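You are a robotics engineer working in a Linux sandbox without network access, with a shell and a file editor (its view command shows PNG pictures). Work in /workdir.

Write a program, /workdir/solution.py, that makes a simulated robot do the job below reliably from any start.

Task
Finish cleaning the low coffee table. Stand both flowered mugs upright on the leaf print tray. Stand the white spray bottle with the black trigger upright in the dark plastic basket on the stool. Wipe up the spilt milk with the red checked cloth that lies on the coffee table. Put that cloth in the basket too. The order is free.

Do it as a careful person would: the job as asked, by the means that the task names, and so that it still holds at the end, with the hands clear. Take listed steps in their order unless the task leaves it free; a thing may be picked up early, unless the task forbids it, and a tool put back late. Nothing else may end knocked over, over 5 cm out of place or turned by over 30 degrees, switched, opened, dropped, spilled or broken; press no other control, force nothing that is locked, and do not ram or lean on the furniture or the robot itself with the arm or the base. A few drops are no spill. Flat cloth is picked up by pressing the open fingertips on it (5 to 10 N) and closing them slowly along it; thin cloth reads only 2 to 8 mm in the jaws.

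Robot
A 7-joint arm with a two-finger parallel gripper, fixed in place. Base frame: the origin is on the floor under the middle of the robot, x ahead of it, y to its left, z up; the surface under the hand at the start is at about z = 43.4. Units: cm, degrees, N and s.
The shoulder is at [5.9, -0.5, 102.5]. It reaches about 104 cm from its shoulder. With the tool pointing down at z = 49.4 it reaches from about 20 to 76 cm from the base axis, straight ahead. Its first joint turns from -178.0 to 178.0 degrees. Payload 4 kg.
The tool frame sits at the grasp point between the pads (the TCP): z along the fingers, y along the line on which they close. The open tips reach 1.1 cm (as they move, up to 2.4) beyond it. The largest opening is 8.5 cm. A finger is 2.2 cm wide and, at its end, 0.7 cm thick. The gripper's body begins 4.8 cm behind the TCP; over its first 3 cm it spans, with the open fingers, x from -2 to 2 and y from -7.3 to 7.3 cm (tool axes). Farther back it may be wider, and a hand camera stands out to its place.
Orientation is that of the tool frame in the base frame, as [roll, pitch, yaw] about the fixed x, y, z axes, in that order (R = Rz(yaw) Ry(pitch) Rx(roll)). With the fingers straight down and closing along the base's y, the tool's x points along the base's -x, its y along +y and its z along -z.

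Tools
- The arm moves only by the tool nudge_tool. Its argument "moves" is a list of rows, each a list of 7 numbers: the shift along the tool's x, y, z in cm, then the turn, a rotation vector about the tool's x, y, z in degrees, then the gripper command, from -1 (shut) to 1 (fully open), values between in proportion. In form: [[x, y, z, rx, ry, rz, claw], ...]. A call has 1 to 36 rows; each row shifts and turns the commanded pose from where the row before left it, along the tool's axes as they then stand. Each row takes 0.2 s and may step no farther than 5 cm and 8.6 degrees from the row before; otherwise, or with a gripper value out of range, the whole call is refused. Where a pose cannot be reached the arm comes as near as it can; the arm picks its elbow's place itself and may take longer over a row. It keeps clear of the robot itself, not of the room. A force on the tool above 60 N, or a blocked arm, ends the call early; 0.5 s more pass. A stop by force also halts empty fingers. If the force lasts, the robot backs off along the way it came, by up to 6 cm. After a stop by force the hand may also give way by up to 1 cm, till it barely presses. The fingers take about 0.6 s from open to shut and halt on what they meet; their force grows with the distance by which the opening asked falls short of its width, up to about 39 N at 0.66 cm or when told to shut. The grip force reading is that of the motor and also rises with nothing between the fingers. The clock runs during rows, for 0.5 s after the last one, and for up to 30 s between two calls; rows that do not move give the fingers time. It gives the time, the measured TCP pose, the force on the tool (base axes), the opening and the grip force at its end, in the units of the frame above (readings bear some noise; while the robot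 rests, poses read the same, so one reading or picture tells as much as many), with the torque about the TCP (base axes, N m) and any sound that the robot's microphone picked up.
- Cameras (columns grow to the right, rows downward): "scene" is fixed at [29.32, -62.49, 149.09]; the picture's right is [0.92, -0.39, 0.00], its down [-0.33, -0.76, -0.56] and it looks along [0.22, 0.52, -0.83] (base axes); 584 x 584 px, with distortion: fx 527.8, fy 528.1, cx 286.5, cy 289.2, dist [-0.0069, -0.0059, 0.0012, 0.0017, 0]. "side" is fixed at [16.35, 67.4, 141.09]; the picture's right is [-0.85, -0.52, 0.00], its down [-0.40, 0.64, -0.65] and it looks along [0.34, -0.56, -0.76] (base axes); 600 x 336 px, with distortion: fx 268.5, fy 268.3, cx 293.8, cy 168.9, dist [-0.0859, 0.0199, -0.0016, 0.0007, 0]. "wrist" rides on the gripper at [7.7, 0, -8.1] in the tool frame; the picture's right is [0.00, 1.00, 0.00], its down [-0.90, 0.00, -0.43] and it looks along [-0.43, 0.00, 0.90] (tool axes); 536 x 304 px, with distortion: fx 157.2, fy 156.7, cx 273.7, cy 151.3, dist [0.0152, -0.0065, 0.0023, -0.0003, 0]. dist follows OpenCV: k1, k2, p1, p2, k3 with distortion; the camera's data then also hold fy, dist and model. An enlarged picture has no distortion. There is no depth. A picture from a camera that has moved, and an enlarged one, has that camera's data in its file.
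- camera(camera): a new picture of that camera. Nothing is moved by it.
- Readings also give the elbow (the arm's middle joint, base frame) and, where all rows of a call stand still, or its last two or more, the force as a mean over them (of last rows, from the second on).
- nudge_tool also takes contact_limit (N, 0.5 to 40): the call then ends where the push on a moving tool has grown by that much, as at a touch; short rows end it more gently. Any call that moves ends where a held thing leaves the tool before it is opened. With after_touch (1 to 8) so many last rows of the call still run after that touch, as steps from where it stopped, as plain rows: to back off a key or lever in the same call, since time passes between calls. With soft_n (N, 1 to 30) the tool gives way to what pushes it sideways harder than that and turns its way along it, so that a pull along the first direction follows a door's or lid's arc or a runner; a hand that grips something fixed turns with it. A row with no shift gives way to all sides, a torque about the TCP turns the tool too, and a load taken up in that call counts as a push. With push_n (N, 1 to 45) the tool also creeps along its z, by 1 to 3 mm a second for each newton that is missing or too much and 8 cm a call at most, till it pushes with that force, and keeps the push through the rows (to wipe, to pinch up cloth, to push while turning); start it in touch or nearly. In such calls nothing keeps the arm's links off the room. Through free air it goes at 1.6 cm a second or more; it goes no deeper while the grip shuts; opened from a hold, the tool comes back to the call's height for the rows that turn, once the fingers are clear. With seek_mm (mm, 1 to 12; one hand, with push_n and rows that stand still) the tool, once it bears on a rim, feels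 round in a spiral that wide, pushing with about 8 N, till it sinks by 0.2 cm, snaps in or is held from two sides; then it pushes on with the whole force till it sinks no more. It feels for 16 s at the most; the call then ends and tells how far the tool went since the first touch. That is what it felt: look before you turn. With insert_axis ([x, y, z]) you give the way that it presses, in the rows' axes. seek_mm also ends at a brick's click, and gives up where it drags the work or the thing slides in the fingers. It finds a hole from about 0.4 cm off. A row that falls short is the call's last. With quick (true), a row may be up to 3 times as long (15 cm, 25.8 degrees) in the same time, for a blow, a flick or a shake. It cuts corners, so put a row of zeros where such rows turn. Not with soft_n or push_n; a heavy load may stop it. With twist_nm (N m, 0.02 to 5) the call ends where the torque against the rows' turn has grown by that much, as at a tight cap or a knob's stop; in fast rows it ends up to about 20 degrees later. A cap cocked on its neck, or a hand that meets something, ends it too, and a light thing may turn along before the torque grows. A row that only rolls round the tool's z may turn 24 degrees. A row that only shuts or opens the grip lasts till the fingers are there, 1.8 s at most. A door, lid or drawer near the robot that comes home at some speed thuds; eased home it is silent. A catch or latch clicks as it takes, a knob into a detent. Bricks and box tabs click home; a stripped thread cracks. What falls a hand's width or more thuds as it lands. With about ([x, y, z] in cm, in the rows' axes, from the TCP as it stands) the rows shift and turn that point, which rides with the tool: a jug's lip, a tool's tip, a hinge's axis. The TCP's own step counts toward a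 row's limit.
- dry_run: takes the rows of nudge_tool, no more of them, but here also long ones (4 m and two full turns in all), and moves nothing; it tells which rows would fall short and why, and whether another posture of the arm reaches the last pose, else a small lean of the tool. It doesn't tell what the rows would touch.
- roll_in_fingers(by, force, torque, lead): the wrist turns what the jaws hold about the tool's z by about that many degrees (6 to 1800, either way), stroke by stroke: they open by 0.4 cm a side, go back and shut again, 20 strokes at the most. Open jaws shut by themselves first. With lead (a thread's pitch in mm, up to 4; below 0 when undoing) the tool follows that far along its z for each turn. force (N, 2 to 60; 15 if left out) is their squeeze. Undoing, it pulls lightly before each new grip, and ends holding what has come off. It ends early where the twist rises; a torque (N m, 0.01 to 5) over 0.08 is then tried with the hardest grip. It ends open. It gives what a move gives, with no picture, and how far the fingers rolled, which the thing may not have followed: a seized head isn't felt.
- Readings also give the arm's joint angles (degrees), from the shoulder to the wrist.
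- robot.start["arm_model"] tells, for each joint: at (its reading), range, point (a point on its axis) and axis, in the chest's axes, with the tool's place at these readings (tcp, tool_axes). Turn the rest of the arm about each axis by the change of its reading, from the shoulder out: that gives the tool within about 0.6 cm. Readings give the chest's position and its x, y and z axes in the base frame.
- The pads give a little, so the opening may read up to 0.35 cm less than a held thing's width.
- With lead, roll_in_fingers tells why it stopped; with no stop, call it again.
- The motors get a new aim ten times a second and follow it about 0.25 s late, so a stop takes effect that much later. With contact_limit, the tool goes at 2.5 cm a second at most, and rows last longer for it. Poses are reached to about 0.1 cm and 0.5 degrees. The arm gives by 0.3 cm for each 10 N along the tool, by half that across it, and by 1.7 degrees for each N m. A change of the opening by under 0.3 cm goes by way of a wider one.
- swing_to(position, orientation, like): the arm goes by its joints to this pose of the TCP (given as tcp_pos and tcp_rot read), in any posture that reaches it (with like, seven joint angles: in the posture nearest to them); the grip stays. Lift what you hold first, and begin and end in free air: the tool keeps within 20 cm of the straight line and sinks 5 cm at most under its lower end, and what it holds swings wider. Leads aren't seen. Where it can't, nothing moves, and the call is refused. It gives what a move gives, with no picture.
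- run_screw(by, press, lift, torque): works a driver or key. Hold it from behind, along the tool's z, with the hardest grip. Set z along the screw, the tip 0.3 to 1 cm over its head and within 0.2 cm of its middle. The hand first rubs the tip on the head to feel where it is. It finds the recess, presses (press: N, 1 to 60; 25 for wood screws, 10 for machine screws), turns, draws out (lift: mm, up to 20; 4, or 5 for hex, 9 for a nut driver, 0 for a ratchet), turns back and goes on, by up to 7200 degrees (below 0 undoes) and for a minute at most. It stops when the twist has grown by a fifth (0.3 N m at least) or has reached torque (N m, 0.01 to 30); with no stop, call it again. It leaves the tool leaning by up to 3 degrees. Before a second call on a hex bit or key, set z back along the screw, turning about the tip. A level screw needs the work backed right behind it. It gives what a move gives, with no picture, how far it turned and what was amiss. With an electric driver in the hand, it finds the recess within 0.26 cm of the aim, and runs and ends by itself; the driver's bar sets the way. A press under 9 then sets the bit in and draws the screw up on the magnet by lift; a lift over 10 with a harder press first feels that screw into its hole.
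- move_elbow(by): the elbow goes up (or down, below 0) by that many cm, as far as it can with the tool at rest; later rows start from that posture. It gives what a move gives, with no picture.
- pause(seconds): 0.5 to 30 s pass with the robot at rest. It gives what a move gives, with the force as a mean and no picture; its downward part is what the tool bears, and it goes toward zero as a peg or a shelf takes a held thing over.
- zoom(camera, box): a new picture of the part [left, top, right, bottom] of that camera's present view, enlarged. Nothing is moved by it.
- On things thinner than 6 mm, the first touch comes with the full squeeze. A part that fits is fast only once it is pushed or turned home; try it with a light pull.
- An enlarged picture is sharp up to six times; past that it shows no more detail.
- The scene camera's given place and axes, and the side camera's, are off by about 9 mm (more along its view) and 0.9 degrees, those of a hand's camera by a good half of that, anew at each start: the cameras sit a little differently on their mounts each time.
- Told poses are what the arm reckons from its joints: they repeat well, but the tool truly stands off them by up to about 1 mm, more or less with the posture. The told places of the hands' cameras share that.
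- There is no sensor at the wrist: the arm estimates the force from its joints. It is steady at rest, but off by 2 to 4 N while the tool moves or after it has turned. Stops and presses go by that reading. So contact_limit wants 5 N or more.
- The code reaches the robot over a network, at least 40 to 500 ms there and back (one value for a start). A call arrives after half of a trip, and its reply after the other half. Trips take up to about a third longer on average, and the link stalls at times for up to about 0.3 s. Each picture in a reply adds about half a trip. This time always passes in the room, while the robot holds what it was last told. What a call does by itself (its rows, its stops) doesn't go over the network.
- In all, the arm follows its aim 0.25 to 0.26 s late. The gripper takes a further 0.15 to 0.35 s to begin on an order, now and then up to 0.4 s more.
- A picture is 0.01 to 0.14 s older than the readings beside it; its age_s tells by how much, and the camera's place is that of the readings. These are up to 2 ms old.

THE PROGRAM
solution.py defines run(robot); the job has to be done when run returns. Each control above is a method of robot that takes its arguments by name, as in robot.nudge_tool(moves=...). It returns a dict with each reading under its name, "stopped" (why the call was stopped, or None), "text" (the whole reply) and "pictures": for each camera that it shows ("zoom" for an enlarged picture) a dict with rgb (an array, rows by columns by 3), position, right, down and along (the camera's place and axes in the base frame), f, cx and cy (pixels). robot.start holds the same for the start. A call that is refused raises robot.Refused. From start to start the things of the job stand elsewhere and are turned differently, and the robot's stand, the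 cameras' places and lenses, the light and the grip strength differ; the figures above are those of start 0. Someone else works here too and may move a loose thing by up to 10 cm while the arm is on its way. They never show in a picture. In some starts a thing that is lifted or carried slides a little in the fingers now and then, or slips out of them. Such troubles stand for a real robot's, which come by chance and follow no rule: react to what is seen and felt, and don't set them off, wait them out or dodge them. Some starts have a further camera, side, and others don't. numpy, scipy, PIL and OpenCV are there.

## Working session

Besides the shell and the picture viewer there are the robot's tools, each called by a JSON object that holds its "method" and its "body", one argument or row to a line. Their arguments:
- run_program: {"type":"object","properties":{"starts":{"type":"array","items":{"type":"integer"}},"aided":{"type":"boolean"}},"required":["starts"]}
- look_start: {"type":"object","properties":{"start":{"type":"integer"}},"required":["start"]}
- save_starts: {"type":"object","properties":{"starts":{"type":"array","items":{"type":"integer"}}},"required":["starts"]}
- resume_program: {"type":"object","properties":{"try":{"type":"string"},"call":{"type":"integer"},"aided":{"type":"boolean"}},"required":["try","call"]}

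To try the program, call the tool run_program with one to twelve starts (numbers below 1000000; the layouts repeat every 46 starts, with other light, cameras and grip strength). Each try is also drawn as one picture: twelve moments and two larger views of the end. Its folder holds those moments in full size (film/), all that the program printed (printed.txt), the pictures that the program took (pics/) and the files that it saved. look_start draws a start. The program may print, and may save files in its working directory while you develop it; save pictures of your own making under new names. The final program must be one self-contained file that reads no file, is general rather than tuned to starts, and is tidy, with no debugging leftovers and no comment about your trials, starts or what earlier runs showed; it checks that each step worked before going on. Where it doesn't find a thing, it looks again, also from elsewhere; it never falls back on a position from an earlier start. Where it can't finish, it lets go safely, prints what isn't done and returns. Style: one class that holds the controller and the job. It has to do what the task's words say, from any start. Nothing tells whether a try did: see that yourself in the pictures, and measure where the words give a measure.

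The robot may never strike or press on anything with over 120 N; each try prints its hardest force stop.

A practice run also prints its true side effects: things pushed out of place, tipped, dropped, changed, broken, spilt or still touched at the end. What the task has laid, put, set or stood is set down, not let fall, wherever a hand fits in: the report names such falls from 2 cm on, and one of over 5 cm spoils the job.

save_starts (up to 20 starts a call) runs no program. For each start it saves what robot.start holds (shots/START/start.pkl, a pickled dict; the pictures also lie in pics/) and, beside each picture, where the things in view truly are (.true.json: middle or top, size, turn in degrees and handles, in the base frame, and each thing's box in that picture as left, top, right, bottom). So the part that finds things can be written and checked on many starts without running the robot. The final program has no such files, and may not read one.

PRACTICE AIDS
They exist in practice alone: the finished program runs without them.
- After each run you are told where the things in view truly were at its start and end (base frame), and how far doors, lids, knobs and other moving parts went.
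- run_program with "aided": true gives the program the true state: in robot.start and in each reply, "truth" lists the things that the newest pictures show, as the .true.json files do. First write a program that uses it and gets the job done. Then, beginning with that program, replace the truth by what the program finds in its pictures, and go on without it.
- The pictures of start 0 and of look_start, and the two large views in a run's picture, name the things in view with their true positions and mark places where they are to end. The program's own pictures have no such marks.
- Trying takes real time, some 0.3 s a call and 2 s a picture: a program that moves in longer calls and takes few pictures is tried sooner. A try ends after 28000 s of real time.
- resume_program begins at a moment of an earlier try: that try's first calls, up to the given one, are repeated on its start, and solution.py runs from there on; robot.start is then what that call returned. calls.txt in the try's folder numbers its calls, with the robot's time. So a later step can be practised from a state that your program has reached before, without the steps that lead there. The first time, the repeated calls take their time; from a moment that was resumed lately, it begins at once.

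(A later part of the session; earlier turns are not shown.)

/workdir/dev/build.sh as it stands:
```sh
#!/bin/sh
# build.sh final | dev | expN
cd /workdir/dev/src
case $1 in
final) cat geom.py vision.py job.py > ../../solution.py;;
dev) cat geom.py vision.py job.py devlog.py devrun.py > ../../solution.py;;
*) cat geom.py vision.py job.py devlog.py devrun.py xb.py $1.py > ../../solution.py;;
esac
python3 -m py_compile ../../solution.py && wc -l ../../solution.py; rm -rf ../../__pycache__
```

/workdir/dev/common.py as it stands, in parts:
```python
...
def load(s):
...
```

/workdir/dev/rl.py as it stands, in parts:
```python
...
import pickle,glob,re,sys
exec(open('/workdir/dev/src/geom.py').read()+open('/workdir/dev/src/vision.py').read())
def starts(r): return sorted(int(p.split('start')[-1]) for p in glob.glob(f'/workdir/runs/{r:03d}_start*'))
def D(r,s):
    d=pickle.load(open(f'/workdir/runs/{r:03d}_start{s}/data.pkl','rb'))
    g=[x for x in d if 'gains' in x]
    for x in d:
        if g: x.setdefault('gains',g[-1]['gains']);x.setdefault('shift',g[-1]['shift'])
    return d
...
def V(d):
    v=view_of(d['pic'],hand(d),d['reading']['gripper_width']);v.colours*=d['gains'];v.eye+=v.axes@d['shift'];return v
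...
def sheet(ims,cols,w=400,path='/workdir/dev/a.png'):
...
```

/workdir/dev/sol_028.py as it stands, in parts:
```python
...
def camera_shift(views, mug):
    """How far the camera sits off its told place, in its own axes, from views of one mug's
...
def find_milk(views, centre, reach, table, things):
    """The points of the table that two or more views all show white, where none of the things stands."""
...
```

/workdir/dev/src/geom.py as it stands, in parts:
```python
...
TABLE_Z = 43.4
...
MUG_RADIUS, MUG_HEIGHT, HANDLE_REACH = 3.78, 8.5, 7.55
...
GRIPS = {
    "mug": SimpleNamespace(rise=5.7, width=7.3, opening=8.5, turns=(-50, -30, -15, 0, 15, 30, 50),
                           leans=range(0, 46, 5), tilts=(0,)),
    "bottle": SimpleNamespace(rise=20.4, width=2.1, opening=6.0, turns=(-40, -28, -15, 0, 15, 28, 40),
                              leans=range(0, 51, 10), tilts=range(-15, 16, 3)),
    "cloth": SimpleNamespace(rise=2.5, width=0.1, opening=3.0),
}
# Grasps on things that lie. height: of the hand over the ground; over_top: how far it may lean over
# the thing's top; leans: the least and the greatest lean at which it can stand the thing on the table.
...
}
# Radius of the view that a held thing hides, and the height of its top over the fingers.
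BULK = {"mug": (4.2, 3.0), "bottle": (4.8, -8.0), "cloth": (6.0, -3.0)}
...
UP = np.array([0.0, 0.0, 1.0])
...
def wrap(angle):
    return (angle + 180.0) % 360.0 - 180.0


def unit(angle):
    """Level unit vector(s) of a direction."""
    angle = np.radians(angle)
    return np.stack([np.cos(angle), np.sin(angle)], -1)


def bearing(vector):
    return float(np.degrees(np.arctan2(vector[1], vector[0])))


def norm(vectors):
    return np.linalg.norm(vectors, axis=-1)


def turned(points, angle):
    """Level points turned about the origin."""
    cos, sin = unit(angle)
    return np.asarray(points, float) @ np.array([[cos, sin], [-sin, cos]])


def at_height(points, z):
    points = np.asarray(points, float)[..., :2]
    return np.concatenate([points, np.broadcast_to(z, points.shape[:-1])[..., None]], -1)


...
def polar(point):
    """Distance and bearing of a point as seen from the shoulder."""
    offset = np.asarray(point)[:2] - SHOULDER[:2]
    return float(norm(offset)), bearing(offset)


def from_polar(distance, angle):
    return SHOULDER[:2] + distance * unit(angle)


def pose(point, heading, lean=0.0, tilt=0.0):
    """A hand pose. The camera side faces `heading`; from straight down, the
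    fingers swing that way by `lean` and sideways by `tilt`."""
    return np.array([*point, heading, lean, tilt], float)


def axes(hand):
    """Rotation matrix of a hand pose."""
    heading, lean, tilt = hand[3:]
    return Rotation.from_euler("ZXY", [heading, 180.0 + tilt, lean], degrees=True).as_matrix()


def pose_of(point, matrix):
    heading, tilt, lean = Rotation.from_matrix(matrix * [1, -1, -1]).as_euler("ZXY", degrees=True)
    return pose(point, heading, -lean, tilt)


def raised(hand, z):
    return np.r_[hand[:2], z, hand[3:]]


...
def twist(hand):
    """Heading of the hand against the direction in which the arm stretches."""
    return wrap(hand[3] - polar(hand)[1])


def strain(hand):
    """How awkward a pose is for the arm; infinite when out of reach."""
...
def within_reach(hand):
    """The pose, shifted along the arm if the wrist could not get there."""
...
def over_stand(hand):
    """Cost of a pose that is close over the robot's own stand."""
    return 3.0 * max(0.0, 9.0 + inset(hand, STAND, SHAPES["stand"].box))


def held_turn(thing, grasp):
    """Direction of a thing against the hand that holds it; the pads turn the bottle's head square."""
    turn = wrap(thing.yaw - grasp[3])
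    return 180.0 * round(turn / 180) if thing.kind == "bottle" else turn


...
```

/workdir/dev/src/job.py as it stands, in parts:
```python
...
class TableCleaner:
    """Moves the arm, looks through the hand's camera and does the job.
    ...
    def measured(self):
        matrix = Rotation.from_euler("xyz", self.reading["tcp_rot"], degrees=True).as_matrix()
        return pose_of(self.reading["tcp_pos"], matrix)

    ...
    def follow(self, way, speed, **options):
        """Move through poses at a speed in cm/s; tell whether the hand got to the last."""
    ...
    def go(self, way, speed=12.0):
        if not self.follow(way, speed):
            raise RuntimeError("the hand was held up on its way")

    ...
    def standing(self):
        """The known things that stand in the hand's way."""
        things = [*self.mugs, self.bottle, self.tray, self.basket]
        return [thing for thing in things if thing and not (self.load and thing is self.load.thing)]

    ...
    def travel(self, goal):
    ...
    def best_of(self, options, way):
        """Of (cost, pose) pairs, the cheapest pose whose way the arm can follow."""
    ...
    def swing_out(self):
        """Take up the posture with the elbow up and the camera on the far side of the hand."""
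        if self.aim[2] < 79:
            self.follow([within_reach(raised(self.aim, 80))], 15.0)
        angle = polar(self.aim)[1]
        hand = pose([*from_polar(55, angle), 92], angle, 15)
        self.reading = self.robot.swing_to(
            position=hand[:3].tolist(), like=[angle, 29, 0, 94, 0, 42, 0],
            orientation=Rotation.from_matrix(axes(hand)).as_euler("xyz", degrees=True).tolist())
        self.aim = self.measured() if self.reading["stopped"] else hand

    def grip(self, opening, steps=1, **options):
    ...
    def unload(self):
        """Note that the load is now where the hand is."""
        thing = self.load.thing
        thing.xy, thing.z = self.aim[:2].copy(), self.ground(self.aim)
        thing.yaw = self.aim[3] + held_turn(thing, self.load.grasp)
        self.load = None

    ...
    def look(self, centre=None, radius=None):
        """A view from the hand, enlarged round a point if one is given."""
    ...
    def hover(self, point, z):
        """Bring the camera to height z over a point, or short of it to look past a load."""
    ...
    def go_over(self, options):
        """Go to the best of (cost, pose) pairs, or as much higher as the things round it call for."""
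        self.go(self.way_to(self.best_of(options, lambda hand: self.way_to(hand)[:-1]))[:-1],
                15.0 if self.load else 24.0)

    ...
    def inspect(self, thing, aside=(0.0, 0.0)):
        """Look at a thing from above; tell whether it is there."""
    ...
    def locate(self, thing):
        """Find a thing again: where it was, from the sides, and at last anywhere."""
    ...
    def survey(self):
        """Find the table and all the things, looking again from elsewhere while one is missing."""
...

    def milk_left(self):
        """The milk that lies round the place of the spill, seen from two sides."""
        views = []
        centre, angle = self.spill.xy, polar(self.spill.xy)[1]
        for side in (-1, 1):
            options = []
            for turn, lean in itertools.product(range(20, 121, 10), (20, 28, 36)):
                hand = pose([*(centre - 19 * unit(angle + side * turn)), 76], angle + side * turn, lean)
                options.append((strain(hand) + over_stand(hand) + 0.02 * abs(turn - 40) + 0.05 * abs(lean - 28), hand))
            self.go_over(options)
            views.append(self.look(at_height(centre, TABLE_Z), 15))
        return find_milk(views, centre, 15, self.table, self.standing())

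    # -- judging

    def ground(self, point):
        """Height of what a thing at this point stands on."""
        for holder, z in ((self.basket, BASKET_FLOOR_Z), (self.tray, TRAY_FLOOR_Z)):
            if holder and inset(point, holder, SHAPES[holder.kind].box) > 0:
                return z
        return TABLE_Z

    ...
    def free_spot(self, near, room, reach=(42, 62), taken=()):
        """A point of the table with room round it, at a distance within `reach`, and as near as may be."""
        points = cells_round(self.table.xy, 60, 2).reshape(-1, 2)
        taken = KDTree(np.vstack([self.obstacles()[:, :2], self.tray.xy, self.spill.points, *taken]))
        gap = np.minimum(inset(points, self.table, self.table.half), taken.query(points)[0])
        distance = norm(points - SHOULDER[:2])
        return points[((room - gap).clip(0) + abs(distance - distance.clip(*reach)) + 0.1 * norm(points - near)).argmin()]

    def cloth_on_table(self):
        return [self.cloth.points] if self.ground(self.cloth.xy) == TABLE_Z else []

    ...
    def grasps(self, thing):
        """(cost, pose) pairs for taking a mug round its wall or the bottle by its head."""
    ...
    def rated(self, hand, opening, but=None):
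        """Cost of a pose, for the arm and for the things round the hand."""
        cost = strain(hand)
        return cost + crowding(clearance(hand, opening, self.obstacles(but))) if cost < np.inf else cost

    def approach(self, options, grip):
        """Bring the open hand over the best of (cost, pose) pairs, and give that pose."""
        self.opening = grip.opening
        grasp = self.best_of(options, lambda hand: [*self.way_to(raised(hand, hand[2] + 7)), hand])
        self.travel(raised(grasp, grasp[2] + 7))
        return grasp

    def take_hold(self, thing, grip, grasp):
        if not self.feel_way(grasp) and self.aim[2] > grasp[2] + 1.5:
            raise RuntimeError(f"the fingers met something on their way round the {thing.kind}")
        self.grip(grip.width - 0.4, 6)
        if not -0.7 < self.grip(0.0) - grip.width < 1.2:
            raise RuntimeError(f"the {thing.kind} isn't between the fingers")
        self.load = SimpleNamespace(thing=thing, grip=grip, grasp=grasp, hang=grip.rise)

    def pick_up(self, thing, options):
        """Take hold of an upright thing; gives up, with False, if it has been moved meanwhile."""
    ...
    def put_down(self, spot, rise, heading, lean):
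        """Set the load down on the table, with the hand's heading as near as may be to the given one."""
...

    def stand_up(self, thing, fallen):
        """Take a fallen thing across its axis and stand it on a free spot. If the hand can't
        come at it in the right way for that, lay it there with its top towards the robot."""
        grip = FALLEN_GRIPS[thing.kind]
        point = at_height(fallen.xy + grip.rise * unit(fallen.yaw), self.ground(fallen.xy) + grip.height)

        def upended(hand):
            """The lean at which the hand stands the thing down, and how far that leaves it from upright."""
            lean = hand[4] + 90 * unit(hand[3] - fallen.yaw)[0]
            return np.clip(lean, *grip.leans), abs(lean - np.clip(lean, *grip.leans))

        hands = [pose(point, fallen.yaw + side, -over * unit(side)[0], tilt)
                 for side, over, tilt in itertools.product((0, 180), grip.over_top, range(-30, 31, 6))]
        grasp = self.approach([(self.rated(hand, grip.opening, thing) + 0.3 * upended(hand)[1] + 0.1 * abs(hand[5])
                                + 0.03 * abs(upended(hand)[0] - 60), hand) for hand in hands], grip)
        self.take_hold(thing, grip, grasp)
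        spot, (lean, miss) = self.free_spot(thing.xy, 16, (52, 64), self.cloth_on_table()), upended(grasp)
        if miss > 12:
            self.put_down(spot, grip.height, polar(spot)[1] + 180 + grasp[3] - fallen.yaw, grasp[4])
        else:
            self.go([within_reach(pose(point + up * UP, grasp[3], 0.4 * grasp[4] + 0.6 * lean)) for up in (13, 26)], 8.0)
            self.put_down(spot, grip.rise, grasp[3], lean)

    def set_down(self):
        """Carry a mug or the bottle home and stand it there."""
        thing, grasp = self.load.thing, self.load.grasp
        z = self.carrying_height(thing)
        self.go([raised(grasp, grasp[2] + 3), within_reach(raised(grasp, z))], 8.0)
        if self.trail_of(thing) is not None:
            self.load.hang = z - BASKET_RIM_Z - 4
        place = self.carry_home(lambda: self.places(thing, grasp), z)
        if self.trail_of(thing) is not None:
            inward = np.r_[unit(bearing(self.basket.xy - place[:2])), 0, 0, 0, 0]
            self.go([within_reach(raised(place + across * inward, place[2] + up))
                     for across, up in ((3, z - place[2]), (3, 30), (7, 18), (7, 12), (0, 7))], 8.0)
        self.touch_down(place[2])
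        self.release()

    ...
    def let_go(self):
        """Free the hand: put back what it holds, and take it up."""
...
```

View /workdir/dev/a.png

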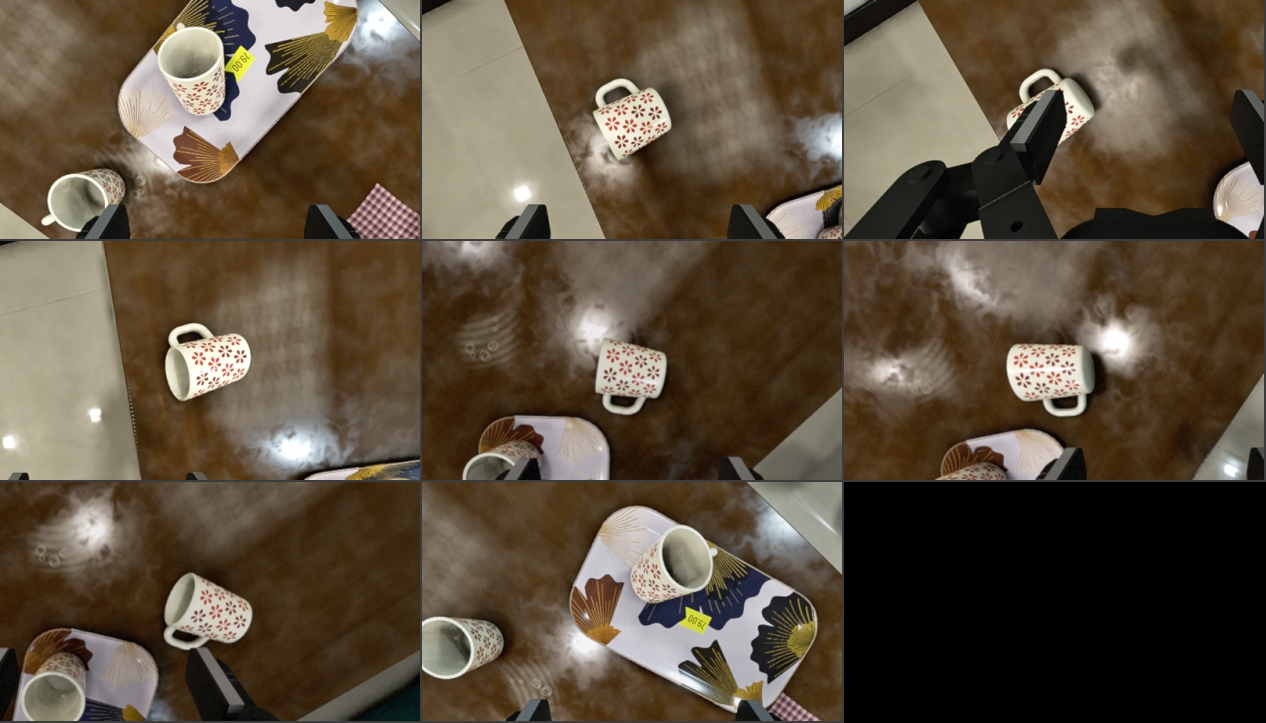

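```bash
cd /workdir/dev; python3 - <<'E'
p='src/job.py';s=open(p).read()
def rep(a,b):
    global s
    assert s.count(a)==1,(s.count(a),a);s=s.replace(a,b)
def between(a,b,new):
    global s
    i=s.index(a);j=s.index(b,i);s=s[:i]+new+s[j:]
between("    def stand_up(","    def set_down(",'''    def stand_up(self, mug, fallen):
        """Take a fallen mug across its axis and stand it on a free spot. If the hand can't
        come at it in the right way for that, lay it there with its mouth towards the robot."""
        grip, top = GRIPS["mug"], bearing(fallen.axis)
        point = fallen.middle + (grip.rise - MUG_HEIGHT / 2) * fallen.axis

        def upended(hand):
            """The lean at which the hand stands the mug down, and how far that leaves it from upright."""
            sideways, _, along = fallen.axis @ axes(hand)
            lean = bearing([-along, sideways])
            return np.clip(lean, *STANDING_LEANS), abs(lean - np.clip(lean, *STANDING_LEANS))

        options = []
        for side, over, spin in itertools.product((0, 180), range(-20, 46, 5), range(-30, 31, 6)):
            square = axes(pose(point, top + side, -over * unit(side)[0]))
            hand = pose_of(point, Rotation.from_rotvec(spin * fallen.axis, degrees=True).as_matrix() @ square)
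            lean, miss = upended(hand)
            options.append((self.rated(hand, grip.opening, mug) + 0.3 * miss + 0.1 * abs(spin) + 0.03 * abs(lean - 30), hand))
        grasp = self.approach(options, grip)
        self.take_hold(mug, grip, grasp)
        spot, (lean, miss) = self.free_spot(mug.xy, 16, (52, 64), self.cloth_on_table()), upended(grasp)
        if miss > 12:
            self.put_down(spot, MUG_RADIUS, polar(spot)[1] + 180 + grasp[3] - top, grasp[4])
        else:
            self.go([within_reach(pose(point + up * UP, grasp[3], 0.4 * grasp[4] + 0.6 * lean)) for up in (13, 20)], 8.0)
            self.put_down(spot, grip.rise, grasp[3], lean)

''')
between("    def milk_left(","    # -- judging",'''    def views_round(self, centre, turns, z):
        """Slanting views of a point of the table from height z, with the hand turned these ways as far as it can be."""
        views, angle = [], polar(centre)[1]
        for wish in turns:
            options = []
            for turn, lean in itertools.product(range(wish - 70, wish + 71, 10), (20, 28, 36)):
                hand = pose([*(centre - 20 * unit(angle + turn)), z], angle + turn, lean)
                cost = 0.02 * abs(turn - wish) + 0.05 * abs(lean - 28) + 20 * (turn * np.sign(wish) < min(abs(wish), 20))
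                options.append((cost + strain(hand) + over_stand(hand), hand))
            self.go_over(options)
            views.append(self.look(at_height(centre, TABLE_Z), 15))
        return views

    def milk_left(self):
        """The milk that lies round the place of the spill, seen from two sides."""
        return find_milk(self.views_round(self.spill.xy, (-40, 40), 76), self.spill.xy, 15, self.table, self.standing())

''')
rep('''        hand = pose([*from_polar(55, angle), 92], angle, 15)
        self.reading = self.robot.swing_to(
            position=hand[:3].tolist(), like=[angle, 29, 0, 94, 0, 42, 0],
            orientation=Rotation.from_matrix(axes(hand)).as_euler("xyz", degrees=True).tolist())
        self.aim = self.measured() if self.reading["stopped"] else hand
''','''        for distance in (55, 50, 60):
            hand = pose([*from_polar(distance, angle), 92], angle, 15)
            with suppress(self.robot.Refused):
                self.reading = self.robot.swing_to(
                    position=hand[:3].tolist(), like=[angle, 29, 0, 94, 0, 42, 0],
                    orientation=Rotation.from_matrix(axes(hand)).as_euler("xyz", degrees=True).tolist())
                self.aim = self.measured() if self.reading["stopped"] else hand
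                break
''')
open(p,'w').write(s)
p='src/geom.py';s=open(p).read()
between("# Grasps on things that lie.","# Radius of the view",'''# The least and the greatest lean at which the hand can stand a mug on the table.
STANDING_LEANS = (-46, 68)
''')
rep("width=2.1, opening=6.0","width=2.1, opening=8.0")
open(p,'w').write(s)
E
cat > src/exp17.py <<'E'
def poses(J):
    out=[]
    for t in J:
        if t['name']=='flowered mug':
            c=np.array(t['centre']);h=np.array(t['handles'][0])-c
            def res(v):
                R=Rotation.from_rotvec(v).as_matrix()
                return np.r_[R@[4.9,0,.5]-h,5*(R[2,2]-unit(t['tilt'])[0]),5*R[:2,0]@unit(t['yaw']+90)]
            b=min((least_squares(res,v) for v in Rotation.random(6,1).as_rotvec()),key=lambda r:r.cost);R=Rotation.from_rotvec(b.x).as_matrix()
            out.append(SimpleNamespace(middle=c-1.95*R[:,0],axis=R[:,2],tilt=t['tilt']))
    return out
class Exp(Base):
    def knock(s,t,R,where,how):
        s.opening=8.5;s.locate(t)
        if not s.pick_up(t,s.grasps(t)): s.locate(t);s.pick_up(t,s.grasps(t))
        g=s.load.grasp;s.go([within_reach(raised(g,g[2]+14))]);ht=held_turn(t,g)
        P=s.tray.xy+turned(R.uniform(-1,1,2)*(11,8),s.tray.yaw) if where else s.free_spot(s.table.xy+turned(R.uniform(-1,1,2)*s.table.half,s.table.yaw),20,(42,76),[s.cloth.points]*int(R.integers(2)))
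        opts=[]
        for k in range(200):
            h=pose([*P,0],polar(P)[1]+R.uniform(-100,100),g[4])
            d=h[3]+ht+(0 if how==0 else 180+R.uniform(-50,50))
            M=Rotation.from_rotvec(np.r_[unit(d+90),0]*(40 if how==0 else 68),degrees=True).as_matrix()@axes(h)
            h=pose_of(np.r_[P,53 if where else 51.5],M)
            if -52<h[4]<80 and abs(h[5])<45: opts.append((s.rated(h,8.5)*.1+R.uniform(0,1),h))
        if not opts:
            for k in range(100): h=pose([*P,53],polar(P)[1]+R.uniform(-100,100),min(g[4]+75,85));opts.append((s.rated(h,8.5)*.1+R.uniform(0,1),h))
        h=s.best_of(opts,s.way_to);s.travel(within_reach(raised(h,70)));s.go([h]);s.unload();s.grip(8.5,2);s.follow([within_reach(raised(h,72))],10)
    def fallen(s,t):
        s.opening=8.5;s.hover(t.xy,82);s.look()
        f=min(poses(s.robot.D[-1]['truth']),key=lambda f:norm(f.middle[:2]-t.xy));t.xy=f.middle[:2]
        s.robot.D[-1].update(gains=s.gains,shift=s.camera_shift.copy(),fallen=f,top=True)
        return f if f.tilt>12 else None
    def work(s):
        R=np.random.default_rng(int(abs(s.cams['scene']['position'][0])*100));s.survey()
        for k in range(4):
            t=s.mugs[k%2]
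            try:
                s.knock(t,R,k in(0,3),int(R.uniform()<.8));f=s.fallen(t);o=[k]
                if f:
                    o+=[f.tilt,round(polar(t.xy)[0]),round(wrap(bearing(f.axis)-polar(t.xy)[1]))];c=t.xy+R.uniform(-3,3,2);a=polar(c)[1]
                    for w in (-120,-60,0,60,120):
                        s.go_over([(strain(h)+over_stand(h)+.2*abs(h[3]-a-w)+.05*abs(h[4]-28),h) for h in [pose([*(c-20*unit(a+u)),64],a+u,l) for u in range(-130,131,10) for l in(20,28,36)]])
                        s.look(at_height(c,TABLE_Z),15);s.robot.D[-1].update(gains=s.gains,shift=s.camera_shift.copy(),fallen=f,wish=w,case=k,centre=c)
                for j in range(2):
                    if f: s.stand_up(t,f);o.append(s.last);f=s.fallen(t)
                o.append('LYING' if f else s.inspect(t));print(*o)
            except RuntimeError as e: print(k,e);s.let_go()
    def release(s):
        s.last=[round(x) for x in(twist(s.load.grasp),*s.load.grasp[4:],twist(s.aim),s.aim[4])];TableCleaner.release(s)
E
sh build.sh exp17
```

```text
1496 ../../solution.py
```

{"method": "run_program", "body": {
  "starts": [2,4,6,7,8,11,12,15,17,18],
  "aided": true
}}

```text
start 2: the program ran to its end; ended at 373 s after 246 calls; force stops 0; side effects: mug tipped; mug was dropped, not set down; flowered mug was let fall 5 cm into its place; picture: runs/029_start2/film.png
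truly, at the start (base frame, cm): flowered mug middle [49.6, 47.3, 47.7], turned 169.0 degrees; leaf print tray top [73.3, 42.2, 43.7], turned 78.0 degrees; flowered mug middle [47.8, 32.1, 47.7], turned -41.0 degrees; spray bottle middle [77.0, 7.3, 52.0], turned -90.0 degrees; plastic basket top [62.9, -32.4, 45.3], turned 14.0 degrees; checked cloth middle [57.2, 4.8, 43.5], its own corners [[43.8, 18.5, 43.5], [43.4, -7.5, 43.5], [69.7, -8.3, 43.5], [70.1, 17.8, 43.5]], 100% lying open; plastic basket middle [62.9, -32.4, 50.7], turned 14.0 degrees
truly, at the end (base frame, cm): flowered mug middle [77.7, 52.8, 46.4], turned 95.0 degrees; leaf print tray top [73.2, 42.5, 43.7], turned 78.0 degrees; flowered mug middle [49.7, 40.2, 47.7], turned -5.0 degrees; spray bottle middle [77.0, 7.3, 52.0], turned -90.0 degrees; plastic basket top [62.9, -32.4, 45.3], turned 14.0 degrees; checked cloth middle [57.2, 4.8, 43.5], its own corners [[43.8, 18.5, 43.5], [43.4, -7.5, 43.5], [69.7, -8.3, 43.5], [70.1, 17.8, 43.5]], 100% lying open; plastic basket middle [62.9, -32.4, 50.7], turned 14.0 degrees; leaf print tray middle [73.2, 42.5, 44.2], turned 78.0 degrees; black spray nozzle middle [77.0, 13.2, 64.0], turned to 90.0 degrees (shut 0.0, open 90.0); black spray trigger middle [77.0, 12.1, 60.6], turned to -0.0 degrees (shut 0.0, open 22.0); spray head middle [77.0, 8.1, 54.6], turned -90.0 degrees
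truly, parts that move: black spray nozzle turns from 0 (shut) to 90 (open) degrees: 90 at the start, 90 to 90 on the way, 90 at the end; black spray trigger turns from 0 (shut) to 22 (open) degrees: -0 at the start, -0 to -0 on the way, -0 at the end
0 the arm can't get there
1 86 82 -77 [-73, 11, 30, -98, 10] [-79, -25, 6, -60, 61] True
2 no upright mug is in sight
3 77 79 -106 [-97, -18, 29, -78, 57] True

start 4: the program ran to its end; ended at 442 s after 240 calls; force stops 0; side effects: none; picture: runs/029_start4/film.png
truly, at the start (base frame, cm): flowered mug middle [74.1, 18.8, 47.7], turned -126.0 degrees; leaf print tray top [58.9, -9.1, 43.7], turned 130.0 degrees; flowered mug middle [61.1, 37.8, 47.7], turned -78.0 degrees; spray bottle middle [20.4, 26.2, 52.0], turned 135.0 degrees; plastic basket top [0.1, 72.5, 45.3], turned 48.0 degrees; checked cloth middle [26.7, 48.1, 43.5], its own corners [[45.8, 47.9, 43.5], [27.6, 66.5, 43.5], [8.5, 48.5, 43.5], [26.7, 29.8, 43.5]], 100% lying open; plastic basket middle [0.1, 72.5, 50.7], turned 48.0 degrees; spray head middle [21.0, 25.7, 54.6], turned 135.0 degrees; black spray nozzle middle [24.6, 22.0, 64.0], turned to 90.0 degrees (shut 0.0, open 90.0); black spray trigger middle [23.8, 22.8, 60.6], turned to -0.0 degrees (shut 0.0, open 22.0)
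truly, at the end (base frame, cm): flowered mug middle [54.2, 27.8, 47.7], turned -66.0 degrees; leaf print tray top [58.6, -8.9, 43.7], turned 129.0 degrees; flowered mug middle [67.4, 16.1, 47.7], turned 161.0 degrees; spray bottle middle [20.4, 26.2, 52.0], turned 135.0 degrees; plastic basket top [0.1, 72.5, 45.3], turned 48.0 degrees; checked cloth middle [26.7, 48.1, 43.5], its own corners [[45.8, 47.9, 43.5], [27.6, 66.5, 43.5], [8.5, 48.5, 43.5], [26.7, 29.8, 43.5]], 100% lying open; plastic basket middle [0.1, 72.5, 50.7], turned 48.0 degrees; leaf print tray middle [58.6, -8.9, 44.2], turned 129.0 degrees; black spray nozzle middle [24.6, 22.0, 64.0], turned to 90.0 degrees (shut 0.0, open 90.0); black spray trigger middle [23.8, 22.8, 60.6], turned to -0.0 degrees (shut 0.0, open 22.0)
truly, parts that move: black spray nozzle turns from 0 (shut) to 90 (open) degrees: 90 at the start, 90 to 90 on the way, 90 at the end; black spray trigger turns from 0 (shut) to 22 (open) degrees: -0 at the start, -0 to -0 on the way, -0 at the end
0 86 43 32 [32, -35, 6, 17, 51] True
1 True
2 86 56 165 [-15, 40, 0, -86, -46] True
3 86 51 155 [-26, 45, 0, -98, -41] True

start 6: the program ran to its end; ended at 227 s after 152 calls; force stops 0; side effects: mug tipped; picture: runs/029_start6/film.png
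truly, at the start (base frame, cm): flowered mug middle [48.4, 61.3, 47.7], turned 67.0 degrees; leaf print tray top [65.0, 41.5, 43.7], turned 175.0 degrees; flowered mug middle [36.6, 46.9, 47.7], turned 157.0 degrees; spray bottle middle [72.0, -0.5, 52.0], turned -90.0 degrees; plastic basket top [59.2, -36.2, 45.3], turned 8.0 degrees; checked cloth middle [52.1, -0.2, 43.5], its own corners [[38.8, 13.5, 43.5], [38.4, -12.5, 43.5], [64.7, -13.2, 43.5], [65.1, 12.8, 43.5]], 100% lying open; plastic basket middle [59.2, -36.2, 50.7], turned 8.0 degrees; black spray nozzle middle [72.0, 5.4, 64.0], turned to 90.0 degrees (shut 0.0, open 90.0); black spray trigger middle [72.0, 4.3, 60.6], turned to -0.0 degrees (shut 0.0, open 22.0); spray head middle [72.0, 0.3, 54.6], turned -90.0 degrees
truly, at the end (base frame, cm): flowered mug middle [43.1, 71.0, 47.7], turned 92.0 degrees; leaf print tray top [65.0, 41.5, 43.7], turned 175.0 degrees; flowered mug middle [51.4, 77.7, 46.0], turned 124.0 degrees; spray bottle middle [72.0, -0.5, 52.0], turned -90.0 degrees; plastic basket top [59.2, -36.2, 45.3], turned 8.0 degrees; checked cloth middle [52.1, -0.2, 43.5], its own corners [[38.8, 13.5, 43.5], [38.4, -12.5, 43.5], [64.7, -13.2, 43.5], [65.1, 12.8, 43.5]], 100% lying open; plastic basket middle [59.2, -36.2, 50.7], turned 8.0 degrees
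truly, parts that move: black spray nozzle turns from 0 (shut) to 90 (open) degrees: 90 at the start, 90 to 90 on the way, 90 at the end; black spray trigger turns from 0 (shut) to 22 (open) degrees: -0 at the start, -0 to -0 on the way, -0 at the end
0 True
1 the arm can't get there
2 True
3 no upright mug is in sight

start 7: the program ran to its end; ended at 424 s after 224 calls; force stops 0; side effects: mug tipped; picture: runs/029_start7/film.png
truly, at the start (base frame, cm): flowered mug middle [68.3, 13.5, 47.7], turned 166.0 degrees; leaf print tray top [78.8, -22.3, 43.7], turned 16.0 degrees; flowered mug middle [52.5, 1.4, 47.7], turned -110.0 degrees; spray bottle middle [52.2, -49.6, 52.0], turned -135.0 degrees; plastic basket top [7.7, -70.1, 45.3], turned -135.0 degrees; checked cloth middle [29.7, -44.0, 43.5], its own corners [[29.9, -24.9, 43.5], [11.2, -43.1, 43.5], [29.3, -62.2, 43.5], [48.0, -44.0, 43.5]], 100% lying open; plastic basket middle [7.7, -70.1, 50.7], turned -135.0 degrees; black spray nozzle middle [56.4, -45.4, 64.0], turned to 90.0 degrees (shut 0.0, open 90.0); spray head middle [52.7, -49.1, 54.6], turned -135.0 degrees; black spray trigger middle [55.6, -46.2, 60.6], turned to -0.0 degrees (shut 0.0, open 22.0)
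truly, at the end (base frame, cm): flowered mug middle [63.8, -1.1, 47.7], turned -126.0 degrees; leaf print tray top [78.8, -22.3, 43.7], turned 16.0 degrees; flowered mug middle [78.5, -34.3, 47.0], turned -143.0 degrees; spray bottle middle [52.2, -49.6, 52.0], turned -135.0 degrees; plastic basket top [7.7, -70.1, 45.3], turned -135.0 degrees; checked cloth middle [29.7, -44.0, 43.5], its own corners [[29.9, -24.9, 43.5], [11.2, -43.1, 43.5], [29.3, -62.2, 43.5], [48.0, -44.0, 43.5]], 100% lying open; plastic basket middle [7.7, -70.1, 50.7], turned -135.0 degrees; leaf print tray middle [78.8, -22.3, 44.2], turned 16.0 degrees
truly, parts that move: black spray nozzle turns from 0 (shut) to 90 (open) degrees: 90 at the start, 90 to 90 on the way, 90 at the end; black spray trigger turns from 0 (shut) to 22 (open) degrees: -0 at the start, -0 to -0 on the way, -0 at the end
0 the arm can't get there
1 86 36 149 [-31, 40, -6, -78, -46] True
2 no upright mug is in sight
3 29 71 -108 [73, 20, 0, 56, -9] True

start 8: the program ran to its end; ended at 297 s after 160 calls; force stops 0; side effects: flowered mug was let fall 4 cm into its place; picture: runs/029_start8/film.png
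truly, at the start (base frame, cm): flowered mug middle [48.6, 44.4, 47.7], turned 153.0 degrees; leaf print tray top [71.5, 45.3, 43.7], turned 86.0 degrees; flowered mug middle [49.1, 32.2, 47.7], turned 16.0 degrees; spray bottle middle [82.0, 17.9, 52.0], turned -90.0 degrees; plastic basket top [67.8, -34.4, 45.3], turned 79.0 degrees; checked cloth middle [62.2, 4.8, 43.5], its own corners [[48.8, 18.5, 43.5], [48.4, -7.5, 43.5], [74.7, -8.3, 43.5], [75.1, 17.8, 43.5]], 100% lying open; plastic basket middle [67.8, -34.4, 50.7], turned 79.0 degrees
truly, at the end (base frame, cm): flowered mug middle [78.3, 51.9, 48.0], turned -25.0 degrees; leaf print tray top [71.7, 45.2, 43.7], turned 85.0 degrees; flowered mug middle [50.1, 30.7, 47.7], turned -16.0 degrees; spray bottle middle [82.0, 17.9, 52.0], turned -90.0 degrees; plastic basket top [67.8, -34.4, 45.3], turned 79.0 degrees; checked cloth middle [62.2, 4.8, 43.5], its own corners [[48.8, 18.5, 43.5], [48.4, -7.5, 43.5], [74.7, -8.3, 43.5], [75.1, 17.8, 43.5]], 100% lying open; plastic basket middle [67.8, -34.4, 50.7], turned 79.0 degrees; black spray nozzle middle [82.0, 23.8, 64.0], turned to 90.0 degrees (shut 0.0, open 90.0); black spray trigger middle [82.0, 22.7, 60.6], turned to -0.0 degrees (shut 0.0, open 22.0); spray head middle [82.0, 18.7, 54.6], turned -90.0 degrees; leaf print tray middle [71.7, 45.2, 44.2], turned 85.0 degrees
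truly, parts that move: black spray nozzle turns from 0 (shut) to 90 (open) degrees: 90 at the start, 90 to 90 on the way, 90 at the end; black spray trigger turns from 0 (shut) to 22 (open) degrees: -0 at the start, -0 to -0 on the way, -0 at the end
0 True
1 86 48 -136 [45, 45, 0, 63, -41] True
2 the arm can't get there
3 the arm can't get there

start 11: the program ran to its end; ended at 239 s after 152 calls; force stops 0; side effects: mug tipped; picture: runs/029_start11/film.png
truly, at the start (base frame, cm): flowered mug middle [85.1, 3.0, 47.7], turned -130.0 degrees; leaf print tray top [50.8, 11.2, 43.7], turned -5.0 degrees; flowered mug middle [66.4, 41.9, 47.7], turned -157.0 degrees; spray bottle middle [26.3, 27.4, 52.0], turned 135.0 degrees; plastic basket top [10.3, 62.7, 45.3], turned -138.0 degrees; checked cloth middle [40.8, 41.0, 43.5], its own corners [[59.9, 40.8, 43.5], [41.8, 59.5, 43.5], [22.7, 41.4, 43.5], [40.8, 22.7, 43.5]], 100% lying open; plastic basket middle [10.3, 62.7, 50.7], turned -138.0 degrees; black spray nozzle middle [30.5, 23.2, 64.0], turned to 90.0 degrees (shut 0.0, open 90.0); spray head middle [26.8, 26.9, 54.6], turned 135.0 degrees; black spray trigger middle [29.7, 24.0, 60.6], turned to -0.0 degrees (shut 0.0, open 22.0)
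truly, at the end (base frame, cm): flowered mug middle [91.8, -13.6, 46.0], turned -33.0 degrees; leaf print tray top [50.7, 10.9, 43.7], turned -6.0 degrees; flowered mug middle [80.2, -16.3, 47.7], turned 168.0 degrees; spray bottle middle [26.3, 27.4, 52.0], turned 135.0 degrees; plastic basket top [10.3, 62.7, 45.3], turned -138.0 degrees; checked cloth middle [40.8, 41.0, 43.5], its own corners [[59.9, 40.8, 43.5], [41.8, 59.5, 43.5], [22.7, 41.4, 43.5], [40.8, 22.7, 43.5]], 100% lying open; plastic basket middle [10.3, 62.7, 50.7], turned -138.0 degrees
truly, parts that move: black spray nozzle turns from 0 (shut) to 90 (open) degrees: 90 at the start, 90 to 90 on the way, 90 at the end; black spray trigger turns from 0 (shut) to 22 (open) degrees: -0 at the start, -0 to -0 on the way, -0 at the end
0 True
1 the arm can't get there
2 True
3 no upright mug is in sight

start 12: the program ran to its end; ended at 295 s after 185 calls; force stops 0; side effects: mug tipped; picture: runs/029_start12/film.png
truly, at the start (base frame, cm): flowered mug middle [52.7, 66.4, 47.7], turned 113.0 degrees; leaf print tray top [75.6, 41.7, 43.7], turned 100.0 degrees; flowered mug middle [43.0, 32.4, 47.7], turned 23.0 degrees; spray bottle middle [85.8, 5.0, 52.0], turned -90.0 degrees; plastic basket top [68.5, -28.5, 45.3], turned 9.0 degrees; checked cloth middle [62.2, 9.8, 43.5], its own corners [[48.8, 23.5, 43.5], [48.4, -2.5, 43.5], [74.7, -3.3, 43.5], [75.1, 22.8, 43.5]], 100% lying open; plastic basket middle [68.5, -28.5, 50.7], turned 9.0 degrees
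truly, at the end (base frame, cm): flowered mug middle [60.8, 65.9, 46.0], turned 102.0 degrees; leaf print tray top [75.6, 41.7, 43.7], turned 100.0 degrees; flowered mug middle [52.5, 40.1, 47.7], turned 31.0 degrees; spray bottle middle [85.8, 5.0, 52.0], turned -90.0 degrees; checked cloth middle [62.2, 9.8, 43.5], its own corners [[48.8, 23.5, 43.5], [48.4, -2.5, 43.5], [74.7, -3.3, 43.5], [75.1, 22.8, 43.5]], 100% lying open; plastic basket middle [68.5, -28.5, 50.7], turned 9.0 degrees; leaf print tray middle [75.6, 41.7, 44.2], turned 100.0 degrees
truly, parts that move: black spray nozzle turns from 0 (shut) to 90 (open) degrees: 90 at the start, 90 to 90 on the way, 90 at the end; black spray trigger turns from 0 (shut) to 22 (open) degrees: -0 at the start, -0 to -0 on the way, -0 at the end
0 the arm can't get there
1 the arm can't get there
2 86 63 -64 [-62, -20, 12, -63, 66] True
3 no upright mug is in sight

start 15: the program ran to its end; ended at 440 s after 249 calls; force stops 0; side effects: mug tipped; picture: runs/029_start15/film.png
truly, at the start (base frame, cm): flowered mug middle [1.2, -77.1, 47.7], turned -101.0 degrees; leaf print tray top [19.2, -51.3, 43.7], turned -139.0 degrees; flowered mug middle [50.0, -64.0, 47.7], turned -149.0 degrees; spray bottle middle [31.3, -22.5, 52.0], turned 45.0 degrees; plastic basket top [76.6, 3.2, 45.3], turned 25.0 degrees; checked cloth middle [55.2, -26.7, 43.5], its own corners [[55.0, -45.8, 43.5], [73.6, -27.6, 43.5], [55.6, -8.5, 43.5], [36.9, -26.7, 43.5]], 100% lying open; plastic basket middle [76.6, 3.2, 50.7], turned 25.0 degrees; spray head middle [30.7, -23.0, 54.6], turned 45.0 degrees; black spray nozzle middle [27.1, -26.7, 64.0], turned to 90.0 degrees (shut 0.0, open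 90.0); black spray trigger middle [27.9, -25.9, 60.6], turned to -0.0 degrees (shut 0.0, open 22.0)
truly, at the end (base frame, cm): flowered mug middle [-8.6, -63.9, 47.7], turned -79.0 degrees; leaf print tray top [19.2, -51.3, 43.7], turned -139.0 degrees; flowered mug middle [-12.0, -85.8, 46.0], turned -159.0 degrees; spray bottle middle [31.3, -22.5, 52.0], turned 45.0 degrees; plastic basket top [76.6, 3.2, 45.3], turned 25.0 degrees; checked cloth middle [55.2, -26.7, 43.5], its own corners [[55.0, -45.8, 43.5], [73.6, -27.6, 43.5], [55.6, -8.5, 43.5], [36.9, -26.7, 43.5]], 100% lying open; plastic basket middle [76.6, 3.2, 50.7], turned 25.0 degrees; leaf print tray middle [19.2, -51.3, 44.2], turned -139.0 degrees
truly, parts that move: black spray nozzle turns from 0 (shut) to 90 (open) degrees: 90 at the start, 90 to 90 on the way, 90 at the end; black spray trigger turns from 0 (shut) to 22 (open) degrees: -0 at the start, -0 to -0 on the way, -0 at the end
0 29 57 -72 [-72, 0, 0, -53, 29] True
1 28 60 -78 [-77, 5, 0, -65, 32] True
2 the arm can't get there
3 86 59 118 [-64, 45, 12, -103, -41] True

start 17: the program ran to its end; ended at 340 s after 172 calls; force stops 0; side effects: none; picture: runs/029_start17/film.png
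truly, at the start (base frame, cm): flowered mug middle [86.8, 6.1, 47.7], turned 46.0 degrees; leaf print tray top [54.9, -7.6, 43.7], turned -144.0 degrees; flowered mug middle [59.3, 37.8, 47.7], turned -178.0 degrees; spray bottle middle [25.7, 20.9, 52.0], turned 135.0 degrees; plastic basket top [9.1, 62.9, 45.3], turned 45.0 degrees; checked cloth middle [33.7, 41.0, 43.5], its own corners [[52.8, 40.8, 43.5], [34.7, 59.5, 43.5], [15.6, 41.4, 43.5], [33.7, 22.7, 43.5]], 100% lying open; plastic basket middle [9.1, 62.9, 50.7], turned 45.0 degrees; spray head middle [26.3, 20.4, 54.6], turned 135.0 degrees; black spray nozzle middle [29.9, 16.7, 64.0], turned to 90.0 degrees (shut 0.0, open 90.0); black spray trigger middle [29.1, 17.5, 60.6], turned to -0.0 degrees (shut 0.0, open 22.0)
truly, at the end (base frame, cm): flowered mug middle [60.1, -8.5, 48.0], turned 19.0 degrees; leaf print tray top [55.0, -7.5, 43.7], turned -144.0 degrees; flowered mug middle [52.5, 29.4, 47.7], turned 165.0 degrees; spray bottle middle [25.7, 20.9, 52.0], turned 135.0 degrees; plastic basket top [9.1, 62.9, 45.3], turned 45.0 degrees; checked cloth middle [33.7, 41.0, 43.5], its own corners [[52.8, 40.8, 43.5], [34.7, 59.5, 43.5], [15.6, 41.4, 43.5], [33.7, 22.7, 43.5]], 100% lying open; plastic basket middle [9.1, 62.9, 50.7], turned 45.0 degrees; leaf print tray middle [55.0, -7.5, 44.2], turned -144.0 degrees; black spray nozzle middle [29.9, 16.7, 64.0], turned to 90.0 degrees (shut 0.0, open 90.0); black spray trigger middle [29.1, 17.5, 60.6], turned to -0.0 degrees (shut 0.0, open 22.0); spray head middle [26.3, 20.4, 54.6], turned 135.0 degrees
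truly, parts that move: black spray nozzle turns from 0 (shut) to 90 (open) degrees: 90 at the start, 90 to 90 on the way, 90 at the end; black spray trigger turns from 0 (shut) to 22 (open) degrees: -0 at the start, -0 to -0 on the way, -0 at the end
0 86 59 -100 [-99, -35, 0, -76, 51] True
1 True
2 True
3 True

start 18: the program ran to its end; ended at 472 s after 240 calls; force stops 0; side effects: mug tipped; picture: runs/029_start18/film.png
truly, at the start (base frame, cm): flowered mug middle [54.5, 53.0, 47.7], turned -59.0 degrees; leaf print tray top [79.0, 33.4, 43.7], turned -90.0 degrees; flowered mug middle [60.9, 23.7, 47.7], turned 52.0 degrees; spray bottle middle [82.0, 3.4, 52.0], turned -90.0 degrees; plastic basket top [69.3, -32.3, 45.3], turned 161.0 degrees; checked cloth middle [62.1, 4.9, 43.5], its own corners [[48.8, 18.5, 43.5], [48.4, -7.5, 43.5], [74.7, -8.2, 43.5], [74.5, 17.2, 45.8]], 100% lying open; plastic basket middle [69.3, -32.3, 50.7], turned 161.0 degrees; spray head middle [82.0, 4.2, 54.6], turned -90.0 degrees; black spray nozzle middle [82.0, 9.3, 64.0], turned to 90.0 degrees (shut 0.0, open 90.0); black spray trigger middle [82.0, 8.2, 60.6], turned to -0.0 degrees (shut 0.0, open 22.0)
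truly, at the end (base frame, cm): flowered mug middle [59.4, 65.7, 46.0], turned -82.0 degrees; leaf print tray top [79.2, 33.4, 43.7], turned -90.0 degrees; flowered mug middle [55.5, 35.1, 47.7], turned 4.0 degrees; spray bottle middle [82.0, 3.4, 52.0], turned -90.0 degrees; plastic basket top [69.3, -32.3, 45.3], turned 161.0 degrees; checked cloth middle [62.2, 4.9, 43.5], its own corners [[48.8, 18.5, 43.5], [48.4, -7.5, 43.5], [74.7, -8.2, 43.5], [74.6, 17.3, 45.7]], 100% lying open; plastic basket middle [69.3, -32.3, 50.7], turned 161.0 degrees; black spray nozzle middle [82.0, 9.3, 64.0], turned to 90.0 degrees (shut 0.0, open 90.0); leaf print tray middle [79.2, 33.4, 44.2], turned -90.0 degrees; black spray trigger middle [82.0, 8.2, 60.6], turned to -0.0 degrees (shut 0.0, open 22.0); spray head middle [82.0, 4.2, 54.6], turned -90.0 degrees
truly, parts that move: black spray nozzle turns from 0 (shut) to 90 (open) degrees: 90 at the start, 90 to 90 on the way, 90 at the end; black spray trigger turns from 0 (shut) to 22 (open) degrees: -0 at the start, -0 to -0 on the way, -0 at the end
0 True
1 44 75 -171 [9, 45, 0, 14, 1] True
2 the arm can't get there
3 86 82 -149 [32, 45, -6, 83, -41] True
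```

```bash
cd /workdir/dev; cat > t2.py <<'E'
exec(open('rl.py').read())
C=[]
for s in starts(29):
    d=D(29,s);top=None;cur={}
    for x in d:
        if x.get('top'): top=x
        if 'wish' in x:
            c=cur.get(x['case'])
            if c is None: c=cur[x['case']]=dict(s=s,k=x['case'],f=x['fallen'],centre=x['centre'],views=[],top=V(top));C.append(c)
            c['views'].append(V(x))
for c in C: f=c['f'];print(c['s'],c['k'],len(c['views']),f.tilt,'r',round(polar(f.middle)[0]),'dir',round(wrap(bearing(f.axis)-polar(f.middle)[1])),'z',round(f.middle[2],1),[round((v.eye-f.middle)@f.axis/norm(v.eye-f.middle),1) for v in c['views']])
pickle.dump(C,open('fallen.pkl','wb'))
sheet([255*(v.colours.clip(0,255)/255)**.75*(.5+.5*v.free[...,None]) for c in C[::5] for v in c['views']],5,300)
E
python3 t2.py | sed 's/np.float64//g'
```

```text
2 0 5 86 r 88 dir -28 z 47.1 [(-0.5), (-0.5), (-0.5), (-0.1), (-0.1)]
2 1 5 86 r 82 dir -77 z 46.8 [(-0.4), (-0.4), (-0.0), (0.5), (0.5)]
2 3 5 77 r 79 dir -106 z 47.7 [(-0.2), (-0.2), (0.4), (0.7), (0.7)]
4 0 5 86 r 43 dir 32 z 47.1 [(0.4), (0.1), (-0.1), (-0.3), (-0.1)]
4 2 5 86 r 56 dir 165 z 46.7 [(0.0), (0.3), (0.4), (0.1), (-0.3)]
4 3 5 86 r 51 dir 155 z 47.1 [(0.2), (0.5), (0.5), (0.1), (-0.3)]
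6 1 5 86 r 89 dir -23 z 46.8 [(-0.4), (-0.4), (-0.4), (-0.1), (-0.1)]
7 0 5 103 r 81 dir -19 z 48.1 [(-0.6), (-0.6), (-0.7), (-0.3), (-0.3)]
7 1 5 86 r 36 dir 149 z 46.8 [(0.5), (0.6), (0.6), (0.1), (-0.1)]
7 3 5 29 r 71 dir -108 z 48.7 [(0.5), (0.5), (0.8), (1.0), (1.0)]
8 1 5 86 r 48 dir -136 z 46.9 [(-0.3), (-0.0), (0.2), (0.6), (0.3)]
11 1 5 86 r 85 dir 64 z 46.8 [(0.2), (0.2), (-0.2), (-0.5), (-0.5)]
12 1 5 86 r 85 dir -36 z 46.8 [(-0.4), (-0.4), (-0.4), (0.0), (0.0)]
12 2 5 86 r 63 dir -64 z 46.8 [(-0.4), (-0.5), (-0.2), (0.3), (0.4)]
15 0 5 29 r 57 dir -72 z 48.7 [(0.5), (0.5), (0.7), (1.0), (1.0)]
15 1 5 28 r 60 dir -78 z 48.4 [(0.6), (0.5), (0.8), (0.9), (1.0)]
15 2 5 86 r 87 dir 30 z 46.8 [(-0.1), (-0.1), (-0.4), (-0.4), (-0.4)]
15 3 5 86 r 59 dir 118 z 47.1 [(0.4), (0.5), (0.2), (-0.2), (-0.4)]
17 0 5 86 r 59 dir -100 z 47.1 [(-0.5), (-0.4), (0.1), (0.5), (0.5)]
18 1 5 44 r 75 dir -171 z 48.2 [(0.7), (0.8), (1.0), (0.9), (0.8)]
18 2 5 86 r 86 dir -45 z 46.8 [(-0.4), (-0.4), (-0.3), (0.2), (0.2)]
18 3 5 86 r 82 dir -149 z 47.2 [(0.0), (0.0), (0.5), (0.4), (0.4)]
```

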